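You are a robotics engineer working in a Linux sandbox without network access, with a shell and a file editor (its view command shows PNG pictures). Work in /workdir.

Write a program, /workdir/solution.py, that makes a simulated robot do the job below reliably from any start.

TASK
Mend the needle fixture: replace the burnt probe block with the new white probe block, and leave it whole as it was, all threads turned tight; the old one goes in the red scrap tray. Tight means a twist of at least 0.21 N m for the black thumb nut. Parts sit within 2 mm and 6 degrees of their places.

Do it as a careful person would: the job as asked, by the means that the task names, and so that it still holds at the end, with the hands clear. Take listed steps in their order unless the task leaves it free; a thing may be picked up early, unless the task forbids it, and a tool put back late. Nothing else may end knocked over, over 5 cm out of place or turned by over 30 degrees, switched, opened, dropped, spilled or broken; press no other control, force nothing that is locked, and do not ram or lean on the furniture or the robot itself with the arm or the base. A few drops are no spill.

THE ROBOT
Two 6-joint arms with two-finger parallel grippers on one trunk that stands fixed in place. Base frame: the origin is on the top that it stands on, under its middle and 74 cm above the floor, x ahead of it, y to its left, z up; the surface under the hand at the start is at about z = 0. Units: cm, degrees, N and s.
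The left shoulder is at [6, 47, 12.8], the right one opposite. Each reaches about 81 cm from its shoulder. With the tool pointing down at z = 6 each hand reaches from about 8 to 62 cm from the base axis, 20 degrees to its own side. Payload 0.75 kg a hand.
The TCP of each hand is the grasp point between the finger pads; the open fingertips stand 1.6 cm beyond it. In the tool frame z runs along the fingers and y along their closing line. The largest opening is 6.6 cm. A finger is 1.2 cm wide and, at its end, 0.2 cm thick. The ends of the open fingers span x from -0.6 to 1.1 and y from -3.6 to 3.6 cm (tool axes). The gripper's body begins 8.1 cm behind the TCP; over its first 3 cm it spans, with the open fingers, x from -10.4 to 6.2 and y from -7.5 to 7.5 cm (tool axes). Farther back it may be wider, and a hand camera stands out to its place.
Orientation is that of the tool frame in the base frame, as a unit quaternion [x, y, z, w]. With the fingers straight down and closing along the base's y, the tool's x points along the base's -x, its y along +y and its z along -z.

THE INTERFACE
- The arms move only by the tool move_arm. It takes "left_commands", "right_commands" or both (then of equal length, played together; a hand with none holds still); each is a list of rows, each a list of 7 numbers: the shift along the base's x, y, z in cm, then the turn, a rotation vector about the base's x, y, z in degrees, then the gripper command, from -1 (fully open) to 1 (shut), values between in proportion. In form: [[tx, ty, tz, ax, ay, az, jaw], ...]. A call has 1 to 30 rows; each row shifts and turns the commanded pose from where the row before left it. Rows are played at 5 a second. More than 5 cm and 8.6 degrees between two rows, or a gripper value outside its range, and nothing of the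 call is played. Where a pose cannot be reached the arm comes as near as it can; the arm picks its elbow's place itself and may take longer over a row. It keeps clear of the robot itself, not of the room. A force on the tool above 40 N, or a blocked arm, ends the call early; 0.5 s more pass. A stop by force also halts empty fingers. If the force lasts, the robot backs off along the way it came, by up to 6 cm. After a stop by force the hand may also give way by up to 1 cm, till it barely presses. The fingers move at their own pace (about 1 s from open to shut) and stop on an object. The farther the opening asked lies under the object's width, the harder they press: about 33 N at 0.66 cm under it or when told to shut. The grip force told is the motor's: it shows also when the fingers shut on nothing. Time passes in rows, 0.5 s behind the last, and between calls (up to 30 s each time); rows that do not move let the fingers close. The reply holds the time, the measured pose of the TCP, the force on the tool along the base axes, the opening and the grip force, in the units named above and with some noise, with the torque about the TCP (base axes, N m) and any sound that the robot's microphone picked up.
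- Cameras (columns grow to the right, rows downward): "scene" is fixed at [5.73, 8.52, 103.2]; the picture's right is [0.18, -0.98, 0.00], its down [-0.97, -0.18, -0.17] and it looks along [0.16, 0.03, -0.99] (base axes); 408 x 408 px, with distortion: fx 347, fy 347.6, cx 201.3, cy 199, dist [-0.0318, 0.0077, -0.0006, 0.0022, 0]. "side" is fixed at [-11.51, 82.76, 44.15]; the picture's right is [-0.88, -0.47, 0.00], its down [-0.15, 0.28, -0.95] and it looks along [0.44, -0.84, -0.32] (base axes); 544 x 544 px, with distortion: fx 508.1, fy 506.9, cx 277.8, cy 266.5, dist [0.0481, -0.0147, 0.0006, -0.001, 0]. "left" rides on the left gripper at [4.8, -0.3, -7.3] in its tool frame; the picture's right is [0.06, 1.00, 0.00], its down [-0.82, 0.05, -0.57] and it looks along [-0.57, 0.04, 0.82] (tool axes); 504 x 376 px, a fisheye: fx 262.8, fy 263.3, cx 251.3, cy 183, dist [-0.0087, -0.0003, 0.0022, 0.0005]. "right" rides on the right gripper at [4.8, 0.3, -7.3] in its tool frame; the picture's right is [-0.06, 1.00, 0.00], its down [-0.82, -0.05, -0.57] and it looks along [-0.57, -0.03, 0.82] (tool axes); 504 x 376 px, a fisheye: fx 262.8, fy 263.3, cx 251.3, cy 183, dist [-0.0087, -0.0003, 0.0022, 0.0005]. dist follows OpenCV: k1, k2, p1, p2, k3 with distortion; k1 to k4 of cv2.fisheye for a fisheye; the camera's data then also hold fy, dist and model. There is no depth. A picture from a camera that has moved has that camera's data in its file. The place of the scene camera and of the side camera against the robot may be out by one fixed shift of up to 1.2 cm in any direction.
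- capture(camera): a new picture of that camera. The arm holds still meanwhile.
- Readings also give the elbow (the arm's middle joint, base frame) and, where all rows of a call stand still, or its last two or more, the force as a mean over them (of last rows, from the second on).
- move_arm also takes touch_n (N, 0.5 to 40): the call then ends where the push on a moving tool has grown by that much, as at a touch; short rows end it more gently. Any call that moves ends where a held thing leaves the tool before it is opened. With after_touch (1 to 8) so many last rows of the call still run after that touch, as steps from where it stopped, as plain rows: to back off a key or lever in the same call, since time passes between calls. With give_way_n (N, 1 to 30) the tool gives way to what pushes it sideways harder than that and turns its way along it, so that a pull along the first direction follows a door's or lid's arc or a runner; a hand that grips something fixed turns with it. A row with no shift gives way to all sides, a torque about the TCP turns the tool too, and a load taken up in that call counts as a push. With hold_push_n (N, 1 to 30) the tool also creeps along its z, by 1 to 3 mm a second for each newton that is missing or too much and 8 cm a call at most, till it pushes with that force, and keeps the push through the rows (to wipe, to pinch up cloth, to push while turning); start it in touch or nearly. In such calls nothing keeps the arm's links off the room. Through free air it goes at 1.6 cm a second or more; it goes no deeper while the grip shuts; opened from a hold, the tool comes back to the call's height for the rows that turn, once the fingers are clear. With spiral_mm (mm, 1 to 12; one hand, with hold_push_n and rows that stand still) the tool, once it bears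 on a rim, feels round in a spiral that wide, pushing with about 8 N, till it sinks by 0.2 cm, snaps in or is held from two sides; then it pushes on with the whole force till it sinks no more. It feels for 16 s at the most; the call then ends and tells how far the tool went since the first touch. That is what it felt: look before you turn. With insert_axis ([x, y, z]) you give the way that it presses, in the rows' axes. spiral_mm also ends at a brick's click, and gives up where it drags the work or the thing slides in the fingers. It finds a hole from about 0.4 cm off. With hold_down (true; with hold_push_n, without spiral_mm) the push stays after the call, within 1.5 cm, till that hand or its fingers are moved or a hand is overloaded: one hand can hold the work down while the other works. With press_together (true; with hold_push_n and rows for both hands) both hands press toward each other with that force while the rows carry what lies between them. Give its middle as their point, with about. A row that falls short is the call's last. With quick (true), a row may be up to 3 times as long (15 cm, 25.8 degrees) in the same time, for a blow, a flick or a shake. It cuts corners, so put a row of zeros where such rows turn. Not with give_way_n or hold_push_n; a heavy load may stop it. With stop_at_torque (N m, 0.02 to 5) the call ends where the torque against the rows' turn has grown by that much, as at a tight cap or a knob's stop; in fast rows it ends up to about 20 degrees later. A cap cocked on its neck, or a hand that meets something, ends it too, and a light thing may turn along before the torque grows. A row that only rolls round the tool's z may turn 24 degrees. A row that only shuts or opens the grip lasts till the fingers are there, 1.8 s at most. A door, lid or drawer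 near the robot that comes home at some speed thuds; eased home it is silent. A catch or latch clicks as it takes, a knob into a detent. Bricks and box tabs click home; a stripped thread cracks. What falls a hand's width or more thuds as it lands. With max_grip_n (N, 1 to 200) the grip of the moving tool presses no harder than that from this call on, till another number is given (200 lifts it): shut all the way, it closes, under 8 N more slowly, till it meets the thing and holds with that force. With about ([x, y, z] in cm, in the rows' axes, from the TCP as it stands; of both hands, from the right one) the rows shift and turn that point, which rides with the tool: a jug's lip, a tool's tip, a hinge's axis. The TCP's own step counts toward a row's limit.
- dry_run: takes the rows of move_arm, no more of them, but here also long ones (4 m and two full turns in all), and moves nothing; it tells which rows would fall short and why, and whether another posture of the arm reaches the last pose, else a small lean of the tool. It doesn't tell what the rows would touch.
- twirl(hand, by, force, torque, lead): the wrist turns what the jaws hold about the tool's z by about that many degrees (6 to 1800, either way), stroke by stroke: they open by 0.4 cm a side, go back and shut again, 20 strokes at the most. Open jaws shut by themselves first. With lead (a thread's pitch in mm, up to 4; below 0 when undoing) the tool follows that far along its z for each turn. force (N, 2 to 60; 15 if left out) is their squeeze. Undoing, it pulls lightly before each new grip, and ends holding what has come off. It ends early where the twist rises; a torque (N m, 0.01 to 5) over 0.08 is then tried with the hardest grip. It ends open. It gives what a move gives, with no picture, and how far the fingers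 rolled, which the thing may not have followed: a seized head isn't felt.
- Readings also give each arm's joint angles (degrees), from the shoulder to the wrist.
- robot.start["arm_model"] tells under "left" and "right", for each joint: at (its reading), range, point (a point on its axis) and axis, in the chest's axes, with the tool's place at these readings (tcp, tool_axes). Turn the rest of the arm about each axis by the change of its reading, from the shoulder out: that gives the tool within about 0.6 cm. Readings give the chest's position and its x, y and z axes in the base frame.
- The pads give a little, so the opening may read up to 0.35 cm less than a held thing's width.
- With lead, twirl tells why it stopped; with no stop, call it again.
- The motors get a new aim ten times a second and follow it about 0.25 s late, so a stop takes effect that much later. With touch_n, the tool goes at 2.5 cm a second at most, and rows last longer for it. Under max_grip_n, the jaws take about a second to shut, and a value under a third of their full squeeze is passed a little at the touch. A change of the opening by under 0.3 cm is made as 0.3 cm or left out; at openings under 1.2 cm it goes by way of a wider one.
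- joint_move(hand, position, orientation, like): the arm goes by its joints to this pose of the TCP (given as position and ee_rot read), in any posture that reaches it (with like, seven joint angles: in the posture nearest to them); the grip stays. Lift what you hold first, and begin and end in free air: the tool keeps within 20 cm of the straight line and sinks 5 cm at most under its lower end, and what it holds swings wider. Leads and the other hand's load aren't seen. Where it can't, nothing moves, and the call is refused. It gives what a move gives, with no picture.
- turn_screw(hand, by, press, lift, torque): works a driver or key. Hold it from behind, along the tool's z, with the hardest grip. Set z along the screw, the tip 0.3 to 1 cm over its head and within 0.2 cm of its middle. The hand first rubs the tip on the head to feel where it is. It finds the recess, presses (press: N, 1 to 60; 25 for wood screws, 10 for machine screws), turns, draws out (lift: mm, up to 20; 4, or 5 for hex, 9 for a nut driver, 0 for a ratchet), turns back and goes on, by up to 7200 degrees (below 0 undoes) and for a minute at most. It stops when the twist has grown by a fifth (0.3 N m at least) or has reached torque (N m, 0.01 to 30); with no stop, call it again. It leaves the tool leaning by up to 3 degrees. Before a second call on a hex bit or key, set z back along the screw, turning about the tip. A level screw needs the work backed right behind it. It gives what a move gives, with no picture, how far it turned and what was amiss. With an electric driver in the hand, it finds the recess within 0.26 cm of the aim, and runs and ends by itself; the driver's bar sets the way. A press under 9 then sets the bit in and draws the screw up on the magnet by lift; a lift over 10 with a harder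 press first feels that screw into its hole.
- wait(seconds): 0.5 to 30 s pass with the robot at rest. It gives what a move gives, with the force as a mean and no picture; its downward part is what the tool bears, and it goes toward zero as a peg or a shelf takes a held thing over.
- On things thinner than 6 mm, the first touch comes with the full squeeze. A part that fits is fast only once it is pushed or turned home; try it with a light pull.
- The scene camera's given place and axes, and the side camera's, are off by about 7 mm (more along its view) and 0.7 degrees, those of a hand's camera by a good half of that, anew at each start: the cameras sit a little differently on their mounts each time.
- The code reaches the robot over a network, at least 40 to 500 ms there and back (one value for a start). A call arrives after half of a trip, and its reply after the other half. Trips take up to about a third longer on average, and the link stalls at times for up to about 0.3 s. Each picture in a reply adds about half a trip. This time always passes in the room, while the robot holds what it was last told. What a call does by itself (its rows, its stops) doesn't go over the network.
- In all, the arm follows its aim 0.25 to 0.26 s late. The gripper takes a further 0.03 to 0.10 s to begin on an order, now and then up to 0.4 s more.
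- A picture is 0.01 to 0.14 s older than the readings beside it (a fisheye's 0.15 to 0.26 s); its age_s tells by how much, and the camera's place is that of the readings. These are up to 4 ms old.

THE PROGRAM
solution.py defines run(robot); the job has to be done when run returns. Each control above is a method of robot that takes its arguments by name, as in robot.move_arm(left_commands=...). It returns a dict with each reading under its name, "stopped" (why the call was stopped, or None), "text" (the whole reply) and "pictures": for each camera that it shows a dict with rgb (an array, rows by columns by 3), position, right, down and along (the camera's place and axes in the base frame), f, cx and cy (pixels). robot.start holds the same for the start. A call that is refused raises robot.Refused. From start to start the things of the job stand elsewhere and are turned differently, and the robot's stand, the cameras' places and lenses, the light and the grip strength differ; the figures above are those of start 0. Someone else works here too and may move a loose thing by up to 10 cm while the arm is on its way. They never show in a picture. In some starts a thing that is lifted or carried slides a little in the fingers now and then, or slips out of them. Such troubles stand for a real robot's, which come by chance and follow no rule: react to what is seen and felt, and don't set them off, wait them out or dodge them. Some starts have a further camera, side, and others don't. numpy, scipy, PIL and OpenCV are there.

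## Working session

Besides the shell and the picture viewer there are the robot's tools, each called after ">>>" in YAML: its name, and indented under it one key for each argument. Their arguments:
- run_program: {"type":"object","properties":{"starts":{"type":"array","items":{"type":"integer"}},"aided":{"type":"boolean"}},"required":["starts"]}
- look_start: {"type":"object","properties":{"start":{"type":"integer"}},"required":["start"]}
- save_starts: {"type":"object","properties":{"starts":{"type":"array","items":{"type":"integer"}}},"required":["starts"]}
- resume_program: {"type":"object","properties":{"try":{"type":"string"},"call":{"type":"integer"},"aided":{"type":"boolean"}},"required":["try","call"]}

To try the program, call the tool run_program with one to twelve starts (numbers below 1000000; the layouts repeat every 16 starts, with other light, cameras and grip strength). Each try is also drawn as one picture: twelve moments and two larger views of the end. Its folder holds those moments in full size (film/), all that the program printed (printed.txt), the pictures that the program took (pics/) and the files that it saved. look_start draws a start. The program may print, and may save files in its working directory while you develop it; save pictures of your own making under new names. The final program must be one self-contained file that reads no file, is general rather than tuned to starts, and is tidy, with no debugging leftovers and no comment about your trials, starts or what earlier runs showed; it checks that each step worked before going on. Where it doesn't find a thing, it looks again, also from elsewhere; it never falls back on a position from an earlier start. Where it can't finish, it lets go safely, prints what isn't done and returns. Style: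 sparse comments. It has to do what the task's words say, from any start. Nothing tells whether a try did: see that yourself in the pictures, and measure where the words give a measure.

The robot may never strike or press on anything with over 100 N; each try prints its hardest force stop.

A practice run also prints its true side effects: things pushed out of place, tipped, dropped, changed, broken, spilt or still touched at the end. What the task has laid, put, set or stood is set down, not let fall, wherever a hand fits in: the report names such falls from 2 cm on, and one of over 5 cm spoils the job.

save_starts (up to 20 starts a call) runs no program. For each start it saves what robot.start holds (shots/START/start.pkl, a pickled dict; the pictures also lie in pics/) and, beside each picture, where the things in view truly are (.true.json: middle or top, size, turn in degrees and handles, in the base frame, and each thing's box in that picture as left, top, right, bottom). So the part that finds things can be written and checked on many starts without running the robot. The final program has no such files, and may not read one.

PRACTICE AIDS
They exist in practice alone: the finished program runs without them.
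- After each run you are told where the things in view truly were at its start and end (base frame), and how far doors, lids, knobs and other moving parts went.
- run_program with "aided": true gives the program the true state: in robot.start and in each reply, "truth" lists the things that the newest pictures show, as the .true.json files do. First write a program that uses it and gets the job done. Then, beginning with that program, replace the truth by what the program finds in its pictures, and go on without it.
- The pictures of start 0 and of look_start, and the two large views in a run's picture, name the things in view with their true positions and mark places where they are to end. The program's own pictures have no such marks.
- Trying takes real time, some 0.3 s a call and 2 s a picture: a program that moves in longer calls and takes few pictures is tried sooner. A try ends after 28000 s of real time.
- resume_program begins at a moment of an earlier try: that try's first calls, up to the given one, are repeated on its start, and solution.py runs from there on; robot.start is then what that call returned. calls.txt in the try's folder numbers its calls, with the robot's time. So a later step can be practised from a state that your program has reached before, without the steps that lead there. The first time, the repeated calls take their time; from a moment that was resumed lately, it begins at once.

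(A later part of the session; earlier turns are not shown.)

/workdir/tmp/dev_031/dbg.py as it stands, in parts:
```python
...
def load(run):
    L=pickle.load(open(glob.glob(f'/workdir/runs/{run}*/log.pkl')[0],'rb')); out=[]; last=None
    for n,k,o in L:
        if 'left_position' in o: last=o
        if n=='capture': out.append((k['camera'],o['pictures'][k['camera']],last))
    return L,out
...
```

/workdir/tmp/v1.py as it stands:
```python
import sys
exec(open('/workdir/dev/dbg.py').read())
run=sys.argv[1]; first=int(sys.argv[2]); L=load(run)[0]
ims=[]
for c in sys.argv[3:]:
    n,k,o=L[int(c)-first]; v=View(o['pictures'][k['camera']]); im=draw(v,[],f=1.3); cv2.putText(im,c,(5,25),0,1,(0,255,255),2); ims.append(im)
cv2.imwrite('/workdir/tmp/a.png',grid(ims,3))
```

```bash
cd /workdir && cat > tmp/sl.py <<'EOF'
import pickle,sys,glob,numpy as np,os
np.set_printoptions(precision=1,suppress=True,linewidth=200)
for d in sorted(glob.glob('/workdir/runs/*')):
    if not os.path.exists(d+'/printed.txt'): continue
    txt=open(d+'/printed.txt').read()+(open(d+'/notes.txt').read() if os.path.exists(d+'/notes.txt') else '')
    if 'left the tool' not in txt and 'slipped out' not in txt: continue
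    if not os.path.exists(d+'/log.pkl'): print(d,'no log',[l for l in txt.split('\n') if 'left the' in l or 'slipped' in l]); continue
    L=pickle.load(open(d+'/log.pkl','rb'))
    for i,(n,k,o) in enumerate(L):
        if n=='move_arm' and o.get('stopped') and 'left the tool' in o['stopped']:
            h='left' if 'left_commands' in k else 'right'
            prev=[x[2] for x in L[:i] if 'left_position' in x[2]]
            j=len(prev)-1
            while j>0 and abs(prev[j][h+'_width']-prev[-1][h+'_width'])<0.2: j-=1
            nxt=next((x[2] for x in L[i+1:i+6] if x[2].get('truth')),None)
            p=np.array(o[h+'_position'])
            ts=[t for t in nxt['truth'] if 'centre' in t and np.linalg.norm(np.array(t['centre'])[:2]-p[:2])<14 and t['name'].split()[0] in('black','burnt','white','green')] if nxt else []
            print(os.path.basename(d),i,o['stopped'][:18],'of',len(k[h+'_commands']),'w',prev[-1][h+'_width'],'grasp',np.array(prev[j+1][h+'_position']),'dt',round(o['time_s']-prev[j+1]['time_s']),'from',np.array(prev[-1][h+'_position']),'at',p,[(t['name'][:5],t['centre'],t['tilt']) for t in ts])
EOF
python3 tmp/sl.py
```

```text
012_start2 95 stopped in row 7 ( of 15 w 4.19 grasp [31.  -4.7 12.2] dt 12 from [31.3 -4.6  7.6] at [32.4 -6.1  7.3] [('green', [30.4, 3.2, 4.3], 0), ('black', [29.5, -5.5, 6.4], 0), ('burnt', [30.4, 3.2, 3.9], 0)]
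012_start2 113 stopped in row 7 ( of 15 w 4.46 grasp [32.5 -6.4  7.4] dt 8 from [32.7 -4.8  7.3] at [28.7 -1.3  7.4] [('green', [31.8, 6.3, 4.3], 0), ('black', [33.1, -2.4, 6.4], 0), ('burnt', [31.8, 6.3, 3.9], 0)]
020_start5 208 stopped in row 4 ( of 4 w 5.36 grasp [33.5  0.9  6.1] dt 10 from [33.5  0.9 10.6] at [33.6  0.9 12.1] [('green', [33.8, 1.6, 4.3], 0), ('burnt', [33.8, 1.5, 3.9], 0)]
022_start60 222 stopped in row 4 ( of 4 w 5.35 grasp [ 3.8 22.3  3.4] dt 2 from [ 3.8 22.3  3.4] at [ 4.  22.4  5.4] [('green', [4.1, 22.2, 1.3], 0)]
022_start64 316 stopped in row 18  of 30 w 4.08 grasp [27.4 29.4  8.8] dt 12 from [27.3 29.3  7.6] at [27.  29.8  7.6] [('white', [28.3, 20.4, 3.9], 0), ('green', [28.2, 20.4, 4.3], 0), ('black', [28.9, 29.2, 6.4], 0)]
022_start66 241 stopped in row 4 ( of 4 w 5.34 grasp [18.2 24.4  2.9] dt 2 from [18.2 24.4  2.9] at [18.3 24.4  5.4] [('green', [17.8, 23.9, 1.3], 0), ('black', [27.6, 24.9, 0.8], 0)]
022_start67 147 stopped in row 6 ( of 17 w 4.0 grasp [31. 15.  8.] dt 21 from [30.9 15.   8.4] at [31.9 16.4  8.4] [('green', [29.5, 7.5, 4.3], 0), ('black', [30.3, 16.3, 7.1], 0), ('burnt', [29.5, 7.6, 3.9], 0)]
022_start70 162 stopped in row 4 ( of 4 w 5.36 grasp [22.2 14.2  6.3] dt 4 from [22.3 14.3  8. ] at [22.4 14.2  9.2] [('green', [21.8, 13.4, 4.3], 0), ('burnt', [21.8, 13.5, 3.9], 0)]
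023_start64 245 stopped in row 7 ( of 8 w 5.35 grasp [ 4.1 19.9  2.6] dt 6 from [ 4.2 19.9  4.7] at [19.6 20.5 10.2] [('white', [27.6, 20.5, 3.9], 0), ('green', [14.3, 19.3, 1.3], 0), ('black', [12.0, 23.1, 0.8], 0), ('black', [11.7, 13.6, 0.8], 0)]
025_start87 163 stopped in row 3 ( of 3 w 2.83 grasp [36.9 -6.8  9.1] dt 8 from [ 25.6 -16.2   6. ] at [ 25.4 -16.3   3.5] [('white', [24.9, -4.8, 2.1], 0), ('black', [26.3, -16.8, 0.8], 0)]
031_start131 91 stopped in row 3 ( of 3 w 2.82 grasp [30.3 15.7  9. ] dt 8 from [25.4 28.2  5.6] at [25.4 28.3  3.4] [('black', [25.6, 29.0, 0.8], 0)]
033_start131 267 stopped in row 4 ( of 4 w 5.35 grasp [14.4 17.1  2.9] dt 2 from [14.4 17.1  2.9] at [14.3 17.1  5. ] [('green', [15.2, 17.9, 1.3], 0)]
```

>>> run_program:
  starts: [147,148,149,150,151,152,153,154,155,156,157,158]
  aided: true

```text
start 147: the program ran to its end; ended at 883 s after 439 calls; force stops 0; side effects: none; picture: runs/034_start147/film.png
truly, at the start (base frame, cm): needle fixture middle [30.1, 7.6, 3.5], turned -97.0 degrees; blue probe block middle [30.3, 12.6, 3.9], turned -97.0 degrees; white probe block middle [17.9, -17.5, 2.1], turned -36.0 degrees; yellow probe block middle [29.1, 2.6, 3.9], turned -97.0 degrees; green guide plate middle [29.7, 7.6, 4.3], turned -97.0 degrees; black thumb nut middle [30.8, 16.3, 6.4], turned -97.0 degrees; black thumb nut middle [28.7, -1.1, 6.4], turned -97.0 degrees; burnt probe block middle [29.7, 7.6, 3.9], turned -97.0 degrees; red scrap tray top [3.0, -12.2, 0.4], turned -2.0 degrees; fixture leaflet middle [51.0, 1.0, 13.3], turned -97.0 degrees; red scrap tray middle [3.0, -12.2, 1.4], turned -2.0 degrees
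truly, at the end (base frame, cm): needle fixture middle [29.9, 7.7, 3.5], turned -96.0 degrees; blue probe block middle [30.1, 12.7, 3.9], turned -96.0 degrees; white probe block middle [29.5, 7.7, 3.9], turned -96.0 degrees; yellow probe block middle [29.0, 2.7, 3.9], turned -96.0 degrees; green guide plate middle [29.6, 7.7, 4.3], turned -96.0 degrees; black thumb nut middle [30.5, 16.4, 6.4], turned 66.0 degrees; black thumb nut middle [28.6, -1.0, 6.4], turned 36.0 degrees; burnt probe block middle [3.1, -12.1, 2.5], turned -2.0 degrees; red scrap tray top [3.0, -12.2, 0.4], turned -2.0 degrees; needle bin middle [58.5, 47.0, 3.0], turned -90.0 degrees; red scrap tray middle [3.0, -12.2, 1.4], turned -2.0 degrees
nut tightened to 0.41 N m as read
nut tightened to 0.48 N m as read
ALL DONE

start 148: the program ran to its end; ended at 726 s after 459 calls; force stops 0; side effects: none; picture: runs/034_start148/film.png
truly, at the start (base frame, cm): needle fixture middle [33.9, 5.7, 3.5], turned -92.0 degrees; blue probe block middle [33.8, 10.7, 3.9], turned -92.0 degrees; white probe block middle [26.6, -15.9, 2.1], turned -54.0 degrees; yellow probe block middle [33.4, 0.8, 3.9], turned -92.0 degrees; green guide plate middle [33.6, 5.8, 4.3], turned -92.0 degrees; black thumb nut middle [34.0, 14.5, 6.4], turned -92.0 degrees; black thumb nut middle [33.2, -3.0, 6.4], turned -92.0 degrees; burnt probe block middle [33.6, 5.8, 3.9], turned -92.0 degrees; red scrap tray top [19.1, -2.9, 0.4], turned 69.0 degrees; fixture leaflet middle [53.8, 6.8, 13.3], turned -88.0 degrees; red scrap tray middle [19.1, -2.9, 1.4], turned 69.0 degrees
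truly, at the end (base frame, cm): needle fixture middle [33.7, 5.6, 3.5], turned -96.0 degrees; blue probe block middle [33.9, 10.6, 3.9], turned -96.0 degrees; white probe block middle [33.3, 5.6, 3.9], turned -96.0 degrees; yellow probe block middle [32.8, 0.6, 3.9], turned -96.0 degrees; green guide plate middle [33.4, 5.6, 4.3], turned -96.0 degrees; black thumb nut middle [34.3, 14.3, 6.4], turned 67.0 degrees; black thumb nut middle [32.4, -3.2, 6.4], turned 61.0 degrees; burnt probe block middle [19.1, -2.9, 2.5], turned -111.0 degrees; red scrap tray top [19.1, -2.9, 0.4], turned 69.0 degrees; needle bin middle [63.5, 47.0, 3.0], turned -90.0 degrees; red scrap tray middle [19.1, -2.9, 1.4], turned 69.0 degrees; fixture leaflet middle [53.8, 6.8, 13.3], turned -88.0 degrees
nut tightened to 0.42 N m as read
nut tightened to 0.37 N m as read
ALL DONE

start 149: the program ran to its end; ended at 812 s after 463 calls; force stops 0; side effects: none; picture: runs/034_start149/film.png
truly, at the start (base frame, cm): needle fixture middle [34.2, 1.5, 3.5], turned -98.0 degrees; blue probe block middle [34.5, 6.5, 3.9], turned -98.0 degrees; white probe block middle [32.5, -21.9, 2.1], turned 46.0 degrees; yellow probe block middle [33.1, -3.4, 3.9], turned -98.0 degrees; green guide plate middle [33.8, 1.5, 4.3], turned -98.0 degrees; black thumb nut middle [35.0, 10.3, 6.4], turned -98.0 degrees; black thumb nut middle [32.6, -7.2, 6.4], turned -98.0 degrees; burnt probe block middle [33.8, 1.5, 3.9], turned -98.0 degrees; red scrap tray top [15.9, -15.3, 0.4], turned -125.0 degrees; fixture leaflet middle [54.7, -8.0, 13.3], turned -89.0 degrees; red scrap tray middle [15.9, -15.3, 1.4], turned -125.0 degrees; needle bin middle [58.5, 42.0, 3.0], turned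 -90.0 degrees
truly, at the end (base frame, cm): needle fixture middle [33.9, 1.6, 3.5], turned -96.0 degrees; blue probe block middle [34.1, 6.6, 3.9], turned -96.0 degrees; white probe block middle [33.6, 1.7, 3.9], turned 84.0 degrees; yellow probe block middle [33.0, -3.3, 3.9], turned -96.0 degrees; green guide plate middle [33.6, 1.6, 4.3], turned -96.0 degrees; black thumb nut middle [34.5, 10.4, 6.4], turned 102.0 degrees; black thumb nut middle [32.6, -7.1, 6.4], turned 39.0 degrees; burnt probe block middle [16.0, -15.5, 2.5], turned -35.0 degrees; red scrap tray top [15.9, -15.3, 0.4], turned -125.0 degrees; needle bin middle [58.5, 42.0, 3.0], turned -90.0 degrees; red scrap tray middle [15.9, -15.3, 1.4], turned -125.0 degrees; fixture leaflet middle [54.7, -8.0, 13.3], turned -89.0 degrees
stopped in row 5 (left hand): the held thing left the tool; the commanded pose is now the measured one
nut tightened to 0.37 N m as read
nut tightened to 0.40 N m as read
ALL DONE

start 150: the program ran to its end; ended at 707 s after 435 calls; force stops 0; side effects: none; picture: runs/034_start150/film.png
truly, at the start (base frame, cm): needle fixture middle [22.2, 13.4, 3.5], turned -104.0 degrees; blue probe block middle [23.0, 18.3, 3.9], turned -104.0 degrees; white probe block middle [26.6, -12.3, 2.1], turned 66.0 degrees; yellow probe block middle [20.6, 8.6, 3.9], turned -104.0 degrees; green guide plate middle [21.8, 13.5, 4.3], turned -104.0 degrees; black thumb nut middle [23.9, 22.0, 6.4], turned -104.0 degrees; black thumb nut middle [19.8, 4.9, 6.4], turned -104.0 degrees; burnt probe block middle [21.8, 13.5, 3.9], turned -104.0 degrees; red scrap tray top [10.0, -13.9, 0.4], turned 94.0 degrees; fixture leaflet middle [46.1, -9.8, 13.3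], turned -78.0 degrees; red scrap tray middle [10.0, -13.9, 1.4], turned 94.0 degrees; needle bin middle [58.5, 47.0, 3.0], turned -90.0 degrees
truly, at the end (base frame, cm): needle fixture middle [21.7, 13.6, 3.5], turned -101.0 degrees; blue probe block middle [22.4, 18.6, 3.9], turned -101.0 degrees; white probe block middle [21.4, 13.6, 3.9], turned 79.0 degrees; yellow probe block middle [20.4, 8.8, 3.9], turned -101.0 degrees; green guide plate middle [21.4, 13.7, 4.3], turned -101.0 degrees; black thumb nut middle [23.1, 22.3, 6.4], turned 162.0 degrees; black thumb nut middle [19.7, 5.0, 6.4], turned -122.0 degrees; burnt probe block middle [9.7, -14.1, 2.5], turned -176.0 degrees; red scrap tray top [10.0, -13.9, 0.4], turned 94.0 degrees; needle bin middle [58.5, 47.0, 3.0], turned -90.0 degrees; fixture leaflet middle [46.1, -9.8, 13.3], turned -78.0 degrees; red scrap tray middle [10.0, -13.9, 1.4], turned 94.0 degrees
nut tightened to 0.41 N m as read
nut tightened to 0.37 N m as read
ALL DONE

start 151: the program ran to its end; ended at 872 s after 450 calls; force stops 0; side effects: none; picture: runs/034_start151/film.png
truly, at the start (base frame, cm): needle fixture middle [36.6, 2.5, 3.5], turned -85.0 degrees; blue probe block middle [35.8, 7.4, 3.9], turned -85.0 degrees; white probe block middle [26.5, -13.2, 2.1], turned 135.0 degrees; yellow probe block middle [36.7, -2.5, 3.9], turned -85.0 degrees; green guide plate middle [36.3, 2.5, 4.3], turned -85.0 degrees; black thumb nut middle [35.4, 11.2, 6.4], turned -85.0 degrees; black thumb nut middle [37.1, -6.3, 6.4], turned -85.0 degrees; burnt probe block middle [36.3, 2.5, 3.9], turned -85.0 degrees; red scrap tray top [14.3, 0.5, 0.4], turned -13.0 degrees; red scrap tray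 middle [14.3, 0.5, 1.4], turned -13.0 degrees; fixture leaflet middle [60.1, -8.8, 13.3], turned -89.0 degrees
truly, at the end (base frame, cm): needle fixture middle [36.4, 2.4, 3.5], turned -85.0 degrees; blue probe block middle [35.6, 7.4, 3.9], turned -85.0 degrees; white probe block middle [36.1, 2.4, 3.9], turned -86.0 degrees; yellow probe block middle [36.5, -2.6, 3.9], turned -85.0 degrees; green guide plate middle [36.0, 2.5, 4.3], turned -85.0 degrees; black thumb nut middle [35.3, 11.2, 6.4], turned 71.0 degrees; black thumb nut middle [36.8, -6.4, 6.4], turned -5.0 degrees; burnt probe block middle [15.5, 0.4, 2.5], turned -103.0 degrees; red scrap tray top [14.3, 0.5, 0.4], turned -13.0 degrees
nut tightened to 0.43 N m as read
nut tightened to 0.40 N m as read
ALL DONE

start 152: the program ran to its end; ended at 765 s after 415 calls; force stops 0; side effects: none; picture: runs/034_start152/film.png
truly, at the start (base frame, cm): needle fixture middle [35.8, 15.1, 3.5], turned -102.0 degrees; blue probe block middle [36.5, 20.1, 3.9], turned -102.0 degrees; white probe block middle [20.4, -5.5, 2.1], turned -49.0 degrees; yellow probe block middle [34.3, 10.3, 3.9], turned -102.0 degrees; green guide plate middle [35.4, 15.2, 4.3], turned -102.0 degrees; black thumb nut middle [37.3, 23.8, 6.4], turned -102.0 degrees; black thumb nut middle [33.5, 6.6, 6.4], turned -102.0 degrees; burnt probe block middle [35.4, 15.2, 3.9], turned -102.0 degrees; red scrap tray top [15.8, 8.2, 0.4], turned 94.0 degrees; red scrap tray middle [15.8, 8.2, 1.4], turned 94.0 degrees; fixture leaflet middle [56.9, 6.4, 13.3], turned -85.0 degrees
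truly, at the end (base frame, cm): needle fixture middle [35.4, 15.3, 3.5], turned -105.0 degrees; blue probe block middle [36.4, 20.2, 3.9], turned -105.0 degrees; white probe block middle [35.1, 15.4, 3.9], turned -106.0 degrees; yellow probe block middle [33.8, 10.6, 3.9], turned -105.0 degrees; green guide plate middle [35.0, 15.4, 4.3], turned -105.0 degrees; black thumb nut middle [37.4, 23.9, 6.4], turned 30.0 degrees; black thumb nut middle [32.8, 6.9, 6.4], turned -122.0 degrees; burnt probe block middle [15.7, 8.5, 2.5], turned -86.0 degrees; red scrap tray top [15.8, 8.2, 0.4], turned 94.0 degrees; red scrap tray middle [15.8, 8.2, 1.4], turned 94.0 degrees
nut tightened to 0.37 N m as read
nut tightened to 0.44 N m as read
ALL DONE

start 153: the program ran to its end; ended at 787 s after 429 calls; force stops 0; side effects: none; picture: runs/034_start153/film.png
truly, at the start (base frame, cm): needle fixture middle [27.1, 15.4, 3.5], turned -56.0 degrees; blue probe block middle [24.0, 19.4, 3.9], turned -56.0 degrees; white probe block middle [27.7, -7.4, 2.1], turned -104.0 degrees; yellow probe block middle [29.6, 11.1, 3.9], turned -56.0 degrees; green guide plate middle [26.8, 15.2, 4.3], turned -56.0 degrees; black thumb nut middle [21.9, 22.5, 6.4], turned -56.0 degrees; black thumb nut middle [31.8, 7.9, 6.4], turned -56.0 degrees; burnt probe block middle [26.8, 15.2, 3.9], turned -56.0 degrees; red scrap tray top [15.5, -12.6, 0.4], turned -141.0 degrees; fixture leaflet middle [51.7, 8.4, 13.3], turned -94.0 degrees; red scrap tray middle [15.5, -12.6, 1.4], turned -141.0 degrees
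truly, at the end (base frame, cm): needle fixture middle [26.8, 15.7, 3.5], turned -55.0 degrees; blue probe block middle [23.7, 19.6, 3.9], turned -55.0 degrees; white probe block middle [26.5, 15.5, 3.9], turned -56.0 degrees; yellow probe block middle [29.3, 11.4, 3.9], turned -55.0 degrees; green guide plate middle [26.6, 15.5, 4.3], turned -55.0 degrees; black thumb nut middle [21.5, 22.7, 6.4], turned 161.0 degrees; black thumb nut middle [31.5, 8.3, 6.4], turned 16.0 degrees; burnt probe block middle [15.2, -13.1, 2.5], turned -142.0 degrees; red scrap tray top [15.5, -12.6, 0.4], turned -141.0 degrees; needle bin middle [58.5, 57.0, 3.0], turned -90.0 degrees; red scrap tray middle [15.5, -12.6, 1.4], turned -141.0 degrees; fixture leaflet middle [51.7, 8.4, 13.3], turned -94.0 degrees
nut tightened to 0.42 N m as read
nut tightened to 0.40 N m as read
ALL DONE

start 154: the program ran to its end; ended at 831 s after 497 calls; force stops 0; side effects: none; picture: runs/034_start154/film.png
truly, at the start (base frame, cm): needle fixture middle [35.7, 10.3, 3.5], turned -92.0 degrees; blue probe block middle [35.6, 15.3, 3.9], turned -92.0 degrees; white probe block middle [11.8, -27.7, 2.1], turned -170.0 degrees; yellow probe block middle [35.2, 5.3, 3.9], turned -92.0 degrees; green guide plate middle [35.4, 10.3, 4.3], turned -92.0 degrees; black thumb nut middle [35.8, 19.1, 6.4], turned -92.0 degrees; black thumb nut middle [35.0, 1.5, 6.4], turned -92.0 degrees; burnt probe block middle [35.4, 10.3, 3.9], turned -92.0 degrees; red scrap tray top [26.7, -16.2, 0.4], turned -9.0 degrees; red scrap tray middle [26.7, -16.2, 1.4], turned -9.0 degrees; fixture leaflet middle [55.0, 4.6, 13.3], turned -85.0 degrees
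truly, at the end (base frame, cm): needle fixture middle [35.5, 10.3, 3.5], turned -93.0 degrees; blue probe block middle [35.4, 15.3, 3.9], turned -93.0 degrees; white probe block middle [35.2, 10.4, 3.9], turned 87.0 degrees; yellow probe block middle [35.0, 5.4, 3.9], turned -93.0 degrees; green guide plate middle [35.2, 10.3, 4.3], turned -93.0 degrees; black thumb nut middle [35.6, 19.1, 6.4], turned 36.0 degrees; black thumb nut middle [34.8, 1.6, 6.4], turned -101.0 degrees; burnt probe block middle [26.7, -16.0, 2.5], turned -100.0 degrees; red scrap tray top [26.7, -16.2, 0.4], turned -9.0 degrees; red scrap tray middle [26.7, -16.2, 1.4], turned -9.0 degrees; needle bin middle [63.5, 47.0, 3.0], turned -90.0 degrees
the white block is out of reach
nut tightened to 0.39 N m as read
nut tightened to 0.42 N m as read
ALL DONE

start 155: the program ran to its end; ended at 802 s after 442 calls; force stops 0; side effects: none; picture: runs/034_start155/film.png
truly, at the start (base frame, cm): needle fixture middle [33.7, 22.3, 3.5], turned -120.0 degrees; blue probe block middle [35.9, 26.8, 3.9], turned -120.0 degrees; white probe block middle [23.5, -8.8, 2.1], turned -4.0 degrees; yellow probe block middle [30.9, 18.2, 3.9], turned -120.0 degrees; green guide plate middle [33.4, 22.5, 4.3], turned -120.0 degrees; black thumb nut middle [37.9, 30.1, 6.4], turned -120.0 degrees; black thumb nut middle [29.0, 14.9, 6.4], turned -120.0 degrees; burnt probe block middle [33.4, 22.5, 3.9], turned -120.0 degrees; red scrap tray top [31.3, 1.0, 0.4], turned -10.0 degrees; red scrap tray middle [31.3, 1.0, 1.4], turned -10.0 degrees; fixture leaflet middle [59.5, 3.6, 13.3], turned -84.0 degrees; needle bin middle [63.5, 57.0, 3.0], turned -90.0 degrees
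truly, at the end (base frame, cm): needle fixture middle [35.8, 21.5, 3.5], turned -116.0 degrees; blue probe block middle [37.8, 26.1, 3.9], turned -116.0 degrees; white probe block middle [35.6, 21.7, 3.9], turned 64.0 degrees; yellow probe block middle [33.3, 17.2, 3.9], turned -116.0 degrees; green guide plate middle [35.5, 21.7, 4.3], turned -116.0 degrees; black thumb nut middle [39.4, 29.6, 6.4], turned -173.0 degrees; black thumb nut middle [31.6, 13.8, 6.4], turned -21.0 degrees; burnt probe block middle [31.3, 1.1, 2.5], turned -100.0 degrees; red scrap tray top [31.3, 1.0, 0.4], turned -10.0 degrees; needle bin middle [63.5, 57.0, 3.0], turned -90.0 degrees; red scrap tray middle [31.3, 1.0, 1.4], turned -10.0 degrees
the fixture is not in sight
nut tightened to 0.40 N m as read
nut tightened to 0.42 N m as read
ALL DONE

start 156: the program ran to its end; ended at 718 s after 381 calls; force stops 0; side effects: none; picture: runs/034_start156/film.png
truly, at the start (base frame, cm): needle fixture middle [38.0, 10.9, 3.5], turned -80.0 degrees; blue probe block middle [36.8, 15.7, 3.9], turned -80.0 degrees; white probe block middle [25.2, -6.4, 2.1], turned 119.0 degrees; yellow probe block middle [38.5, 5.9, 3.9], turned -80.0 degrees; green guide plate middle [37.7, 10.8, 4.3], turned -80.0 degrees; black thumb nut middle [36.2, 19.5, 6.4], turned -80.0 degrees; black thumb nut middle [39.2, 2.1, 6.4], turned -80.0 degrees; burnt probe block middle [37.7, 10.8, 3.9], turned -80.0 degrees; red scrap tray top [19.5, 12.5, 0.4], turned 60.0 degrees; fixture leaflet middle [60.1, -2.8, 13.3], turned -85.0 degrees; red scrap tray middle [19.5, 12.5, 1.4], turned 60.0 degrees
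truly, at the end (base frame, cm): needle fixture middle [37.6, 10.9, 3.5], turned -81.0 degrees; blue probe block middle [36.5, 15.8, 3.9], turned -81.0 degrees; white probe block middle [37.2, 10.9, 3.9], turned 99.0 degrees; yellow probe block middle [38.0, 5.9, 3.9], turned -81.0 degrees; green guide plate middle [37.2, 10.9, 4.3], turned -81.0 degrees; black thumb nut middle [35.9, 19.5, 6.4], turned 76.0 degrees; black thumb nut middle [38.6, 2.1, 6.4], turned -55.0 degrees; burnt probe block middle [19.5, 12.6, 2.5], turned -120.0 degrees; red scrap tray top [19.5, 12.4, 0.4], turned 60.0 degrees; red scrap tray middle [19.5, 12.4, 1.4], turned 60.0 degrees; needle bin middle [63.5, 57.0, 3.0], turned -90.0 degrees
nut tightened to 0.44 N m as read
nut tightened to 0.43 N m as read
ALL DONE

start 157: the program ran to its end; ended at 866 s after 451 calls; force stops 0; side effects: none; picture: runs/034_start157/film.png
truly, at the start (base frame, cm): needle fixture middle [28.4, 8.3, 3.5], turned -135.0 degrees; blue probe block middle [31.7, 12.1, 3.9], turned -135.0 degrees; white probe block middle [17.3, -24.1, 2.1], turned -89.0 degrees; yellow probe block middle [24.5, 5.1, 3.9], turned -135.0 degrees; green guide plate middle [28.1, 8.6, 4.3], turned -135.0 degrees; black thumb nut middle [34.4, 14.8, 6.4], turned -135.0 degrees; black thumb nut middle [21.8, 2.4, 6.4], turned -135.0 degrees; burnt probe block middle [28.1, 8.6, 3.9], turned -135.0 degrees; red scrap tray top [34.5, -15.7, 0.4], turned 95.0 degrees; red scrap tray middle [34.5, -15.7, 1.4], turned 95.0 degrees; fixture leaflet middle [53.7, -0.3, 13.3], turned -93.0 degrees
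truly, at the end (base frame, cm): needle fixture middle [28.4, 8.4, 3.5], turned -135.0 degrees; blue probe block middle [31.7, 12.2, 3.9], turned -135.0 degrees; white probe block middle [28.1, 8.7, 3.9], turned -135.0 degrees; yellow probe block middle [24.6, 5.2, 3.9], turned -135.0 degrees; green guide plate middle [28.1, 8.7, 4.3], turned -135.0 degrees; black thumb nut middle [34.4, 14.9, 6.4], turned 53.0 degrees; black thumb nut middle [21.9, 2.5, 6.4], turned 169.0 degrees; burnt probe block middle [34.6, -15.8, 2.5], turned -85.0 degrees; red scrap tray top [34.5, -15.7, 0.4], turned 95.0 degrees; red scrap tray middle [34.5, -15.7, 1.4], turned 95.0 degrees; needle bin middle [58.5, 47.0, 3.0], turned -90.0 degrees
nut tightened to 0.38 N m as read
nut tightened to 0.40 N m as read
ALL DONE

start 158: the program ran to its end; ended at 777 s after 476 calls; force stops 0; side effects: none; picture: runs/034_start158/film.png
truly, at the start (base frame, cm): needle fixture middle [28.9, 15.3, 3.5], turned -131.0 degrees; blue probe block middle [31.9, 19.3, 3.9], turned -131.0 degrees; white probe block middle [26.5, -18.7, 2.1], turned -132.0 degrees; yellow probe block middle [25.4, 11.7, 3.9], turned -131.0 degrees; green guide plate middle [28.7, 15.5, 4.3], turned -131.0 degrees; black thumb nut middle [34.4, 22.2, 6.4], turned -131.0 degrees; black thumb nut middle [22.9, 8.8, 6.4], turned -131.0 degrees; burnt probe block middle [28.7, 15.5, 3.9], turned -131.0 degrees; red scrap tray top [10.3, -16.3, 0.4], turned 69.0 degrees; fixture leaflet middle [53.6, 4.3, 13.3], turned -84.0 degrees; red scrap tray middle [10.3, -16.3, 1.4], turned 69.0 degrees
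truly, at the end (base frame, cm): needle fixture middle [28.2, 16.1, 3.5], turned -124.0 degrees; blue probe block middle [30.7, 20.4, 3.9], turned -124.0 degrees; white probe block middle [27.9, 16.4, 3.9], turned -124.0 degrees; yellow probe block middle [25.1, 12.2, 3.9], turned -124.0 degrees; green guide plate middle [27.9, 16.3, 4.3], turned -124.0 degrees; black thumb nut middle [32.9, 23.6, 6.4], turned 109.0 degrees; black thumb nut middle [23.0, 9.0, 6.4], turned 146.0 degrees; burnt probe block middle [10.3, -16.7, 2.5], turned -112.0 degrees; red scrap tray top [10.3, -16.3, 0.4], turned 69.0 degrees; red scrap tray middle [10.3, -16.3, 1.4], turned 69.0 degrees; needle bin middle [58.5, 57.0, 3.0], turned -90.0 degrees
nut tightened to 0.41 N m as read
nut tightened to 0.43 N m as read
ALL DONE
```

```bash
cd /workdir && cat > tmp/fx.py <<'EOF'
import pickle,sys,numpy as np,re
d='/workdir/runs/'+sys.argv[1]
L=pickle.load(open(d+'/log.pkl','rb'))
last=None
steps=[(int(m.group(1)),m.group(2)) for m in re.finditer(r'\[(\d+) \d+\] ===== (.*)',open(d+'/notes.txt').read())]
for i,(n,k,o) in enumerate(L):
    for t in o.get('truth',[]) or []:
        if t['name']=='needle fixture' and 'centre' in t:
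            c=np.r_[t['centre'][:2],t['yaw']]
            if last is not None and (np.abs(c-last[0])>[0.25,0.25,1.5]).any(): print(last[1],i,[s for s in steps if s[0]<=i][-1],last[0],c)
            last=c,i
EOF
for r in 155 158 148; do echo $r; python3 tmp/fx.py 034_start$r; done; grep -B22 -A6 SNAG runs/034_start155/notes.txt | cut -c1-150
```

```text
155
276 277 (248, 'put the plate back') [  33.5   22.5 -120. ] [  34.    22.3 -117. ]
278 279 (248, 'put the plate back') [  34.1   22.3 -117. ] [  36.2   21.3 -117. ]
158
70 71 (32, 'undo a nut') [  29.1   15.6 -130. ] [  29.2   15.9 -129. ]
148
MARK 7 call 248
[248 449] ===== put the plate back
[251 454] plate 214 0.94 [   4.93   19.09   -0.02 -103.95    0.43]
[253 457] plate 216 0.96 [   4.94   19.06   -0.07 -103.94    0.22]
[256 461] plate 199 0.94 [   4.92   19.02   -0.06 -103.9     0.23]
[259 465] held 193 0.95 [ 0.03 -0.04 -0.06 -0.01  0.21  0.03]
[261 468] held 174 0.86 [ 0.03 -0.04 -0.06 -0.01  0.19  0.05]
[261 468] learn [ 0.01  0.02  0.03 -0.    0.2  -0.22]
[261 468] see 71 1.00 [  32.95   22.82    0.   -119.07    0.2 ] [0.02 0.04 0.04]
[266 475] held 186 0.92 [ 0.03 -0.04 -0.06 -0.02  0.24  0.02]
[266 475] line up 0.07 4.33 [-0.02 -0.05 -0.02 -0.37 -0.22 -0.12]
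[267 477] sink 0 3.58 [-0.06 -0.    3.56  0.1  -0.07  0.07] [1.4 0.6 0. ]
[268 478] sink 0 2.56 [-0.07  0.04  2.66 -0.05 -0.05 -0.15] [ 1.5 -1.2  1. ]
[269 480] sink 0 1.66 [-0.01  0.05  1.65 -0.03 -0.07 -0.1 ] [ 1.  -1.3 -0.1]
[270 482] sink 0 0.65 [-0.04  0.05  0.76 -0.11 -0.15 -0.12] [ 1.3 -1.3  1.3]
[271 484] sink 0 -0.24 [-0.02  0.02  0.   -0.28 -0.29 -0.09] [ 1.3 -2.3  3.8]
      truth needl[33.7, 22.4, 3.5]-120/0 white[33.4, 22.5, 3.9]60/0 green[33.3, 22.6, 4.4]-120/1 black[17.3, 22.1, 0.8]-71/0 black[13.3, 13.1, 0.8]-51
[275 487] SEE POOR 108 0.59
[275 487] SEE POOR 58 0.31
[275 487] SEE POOR 45 0.24
[275 487] SEE POOR 103 0.56
[275 487] SEE POOR 64 0.27
[275 487] SNAG the fixture is not in sight
      truth needl[33.5, 22.5, 3.9]-120/4 white[33.2, 22.7, 4.2]60/4 green[33.0, 22.7, 5.8]-120/8 black[17.3, 22.1, 0.8]-71/0 black[13.3, 13.1, 0.8]-51
[280 495] SEE POOR 52 0.27
[280 495] SEE POOR 48 0.25
[280 495] SEE POOR 40 0.23
[280 495] learn [ 0.01  0.01 -0.03 -0.04  0.05  0.  ]
[280 495] see 208 1.00 [  35.42   21.8     0.03 -115.45    0.06] [0.03 0.01 0.03]
```

```bash
cd /workdir && python3 tmp/v2.py 034_start155 0 266 281; python3 tmp/v1.py 034_start155 0 266 272 275 276 277 280; cat tmp/v2.py; sed -n '/^\[271 484/,/MARK 8/p' runs/034_start155/notes.txt | cut -c1-200 | tail -22
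```

```text
267 4 [ 0.03  0.   -2.    1.25  1.23  0.  ] {} [33.18, 21.93, 8.92] [43.7, 6.1, 0.0, 109.9, -2.1, 61.5, -72.0] [1.4, 0.6, 0.0] [0.11, 0.05, -0.02] 5.28  []
268 5 [ 0.05  0.08 -1.02 -0.01  0.02 -0.06] {} [33.17, 21.97, 8.02] [43.6, 6.8, 0.0, 110.8, -2.1, 59.8, -72.1] [1.5, -1.2, 1.0] [0.15, 0.07, -0.08] 5.28  []
269 5 [-0.01  0.   -0.9  -0.02  0.02 -0.04] {} [33.22, 21.97, 7.01] [43.6, 7.8, 0.0, 111.7, -2.1, 57.9, -72.1] [1.0, -1.3, -0.1] [0.11, 0.08, -0.03] 5.28  []
270 5 [-0.02  0.   -1.01 -0.02  0.02 -0.05] {} [33.19, 21.96, 6.12] [43.6, 8.5, 0.0, 112.6, -2.1, 56.1, -72.2] [1.3, -1.3, 1.3] [0.14, 0.07, -0.07] 5.28  []
271 5 [-0.01  0.   -0.89 -0.02  0.02 -0.04] {} [33.2, 21.93, 5.37] [43.6, 9.2, 0.0, 113.4, -2.0, 54.5, -72.2] [1.3, -2.3, 3.8] [-0.07, 0.32, -0.11] 5.28  []
273 2 [0. 0. 0. 0. 0. 0.] {} [33.15, 22.0, 5.28] [43.5, 9.2, 0.0, 113.5, -2.0, 54.5, -72.0] [-0.7, -0.6, 1.1] [0.02, 0.01, 0.02] 6.58  []
274 5 [ 0.16 -0.07  5.01 -1.51 -1.61  0.24] {} [32.41, 22.53, 7.16] [43.6, 7.6, 0.0, 111.6, -1.7, 60.9, -72.2] [-1.2, -3.8, -19.3] [0.21, 0.26, -0.1] 6.58  []
277 6 [-0.46  0.38  4.18 -0.91 -0.83  0.14] {} [32.05, 23.01, 9.64] [43.5, 5.3, 0.0, 109.4, -1.7, 66.9, -72.2] [2.9, -2.7, -26.1] [0.28, 0.4, -0.03] 6.58  []
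278 2 [0. 0. 0. 0. 0. 0.] {} [32.08, 23.0, 9.7] [43.5, 5.3, 0.0, 109.3, -1.7, 66.9, -72.2] [3.6, -4.3, -25.9] [0.28, 0.45, 0.01] 6.58  []
279 4 [ 0.87 -0.63  2.86 -1.4  -1.54  0.05] {} [33.59, 21.73, 15.74] [43.4, 0.5, 0.0, 103.3, -1.8, 70.3, -72.3] [-0.9, -0.3, -2.3] [-0.11, -0.08, 0.01] 6.58  []
281 6 [ 2.21 -0.88 -7.15  2.55  3.66  3.47] {} [35.77, 20.8, 10.25] [42.0, 9.1, 0.0, 103.0, -1.6, 64.3, -70.1] [0.8, -0.5, 1.9] [0.08, 0.08, -0.02] 6.58  []
import sys
exec(open('/workdir/dev/dbg.py').read())
L,c=load(sys.argv[1]); first=int(sys.argv[2])
for j in range(int(sys.argv[3]),int(sys.argv[4])+1):
    n,k,o=L[j-first]
    if n=='move_arm':
        h='left' if 'left_commands' in k else 'right'; rows=np.array(k[h+'_commands'])
        print(j,len(rows),rows[:,:6].sum(0),{a:b for a,b in k.items() if 'comm' not in a},o[h+'_position'],o[h+'_joint angles'],o[h+'_contact_force'],o[h+'_ft_torque'],o[h+'_width'],(o['stopped'] or '')[:60], [l for l in o['text'].split('\n') if 'sound' in l or 'heard' in l])
[271 484] sink 0 -0.24 [-0.02  0.02  0.   -0.28 -0.29 -0.09] [ 1.3 -2.3  3.8]
      truth needl[33.7, 22.4, 3.5]-120/0 white[33.4, 22.5, 3.9]60/0 green[33.3, 22.6, 4.4]-120/1 black[17.3, 22.1, 0.8]-71/0 black[13.3, 13.1, 0.8]-51/0 burnt[31.3, 1.1, 2.5]-100/0
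[275 487] SEE POOR 108 0.59
[275 487] SEE POOR 58 0.31
[275 487] SEE POOR 45 0.24
[275 487] SEE POOR 103 0.56
[275 487] SEE POOR 64 0.27
[275 487] SNAG the fixture is not in sight
      truth needl[33.5, 22.5, 3.9]-120/4 white[33.2, 22.7, 4.2]60/4 green[33.0, 22.7, 5.8]-120/8 black[17.3, 22.1, 0.8]-71/0 black[13.3, 13.1, 0.8]-51/0 burnt[31.3, 1.1, 2.5]-100/0
[280 495] SEE POOR 52 0.27
[280 495] SEE POOR 48 0.25
[280 495] SEE POOR 40 0.23
[280 495] learn [ 0.01  0.01 -0.03 -0.04  0.05  0.  ]
[280 495] see 208 1.00 [  35.42   21.8     0.03 -115.45    0.06] [0.03 0.01 0.03]
[282 499] learn [ 0.02  0.05 -0.01 -0.07  0.12 -0.04]
[282 499] see 185 0.98 [  35.41   21.75    0.01 -115.42    0.14] [0.02 0.01 0.02]
[282 499] seated 208 0.92 [ 0.02  0.04 -0.05  0.08 -0.18 -0.06]
MARK 8 call 282Traceback (most recent call last):
  File "/workdir/tmp/v1.py", line 6, in <module>
    n,k,o=L[int(c)-first]; v=View(o['pictures'][k['camera']]); im=draw(v,[],f=1.3); cv2.putText(im,c,(5,25),0,1,(0,255,255),2); ims.append(im)
                                                ~^^^^^^^^^^
KeyError: 'camera'
```

View /workdir/tmp/a.png

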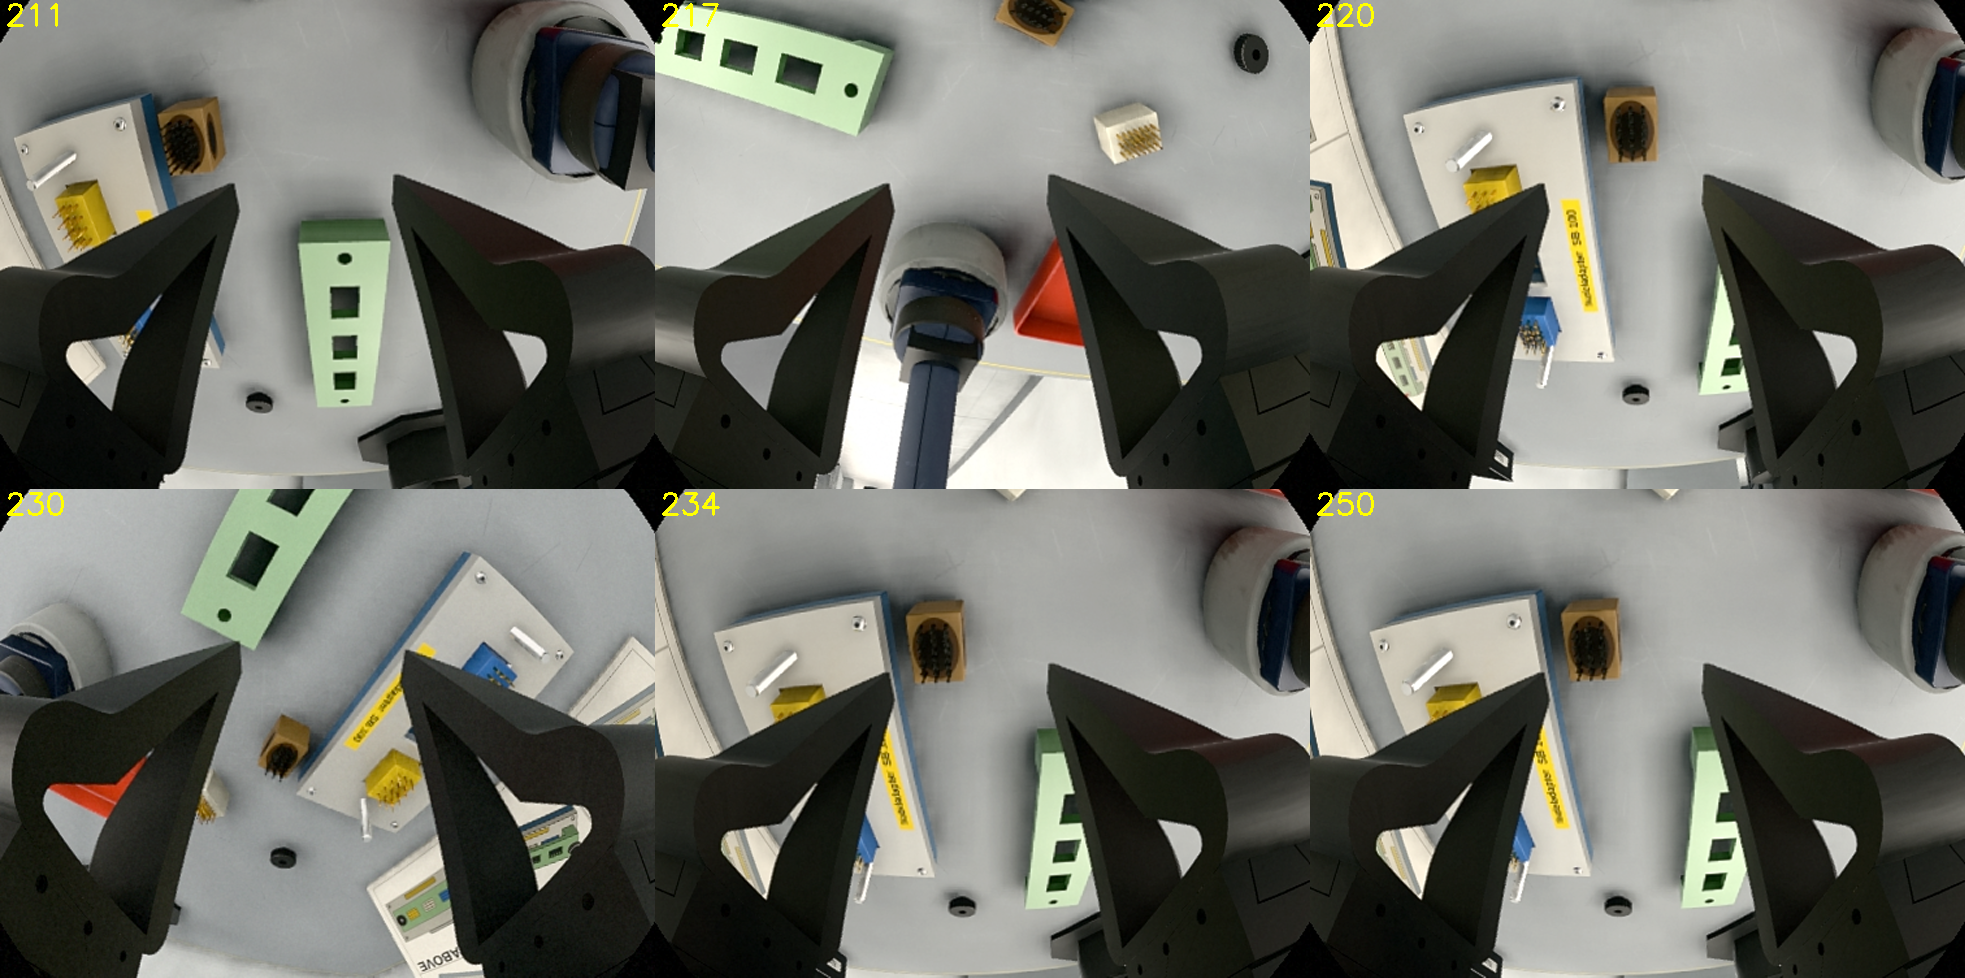

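```bash
cd /workdir && python3 tmp/v1.py 034_start155 0 266 272 275 276 280
```

```text
(no output)
```

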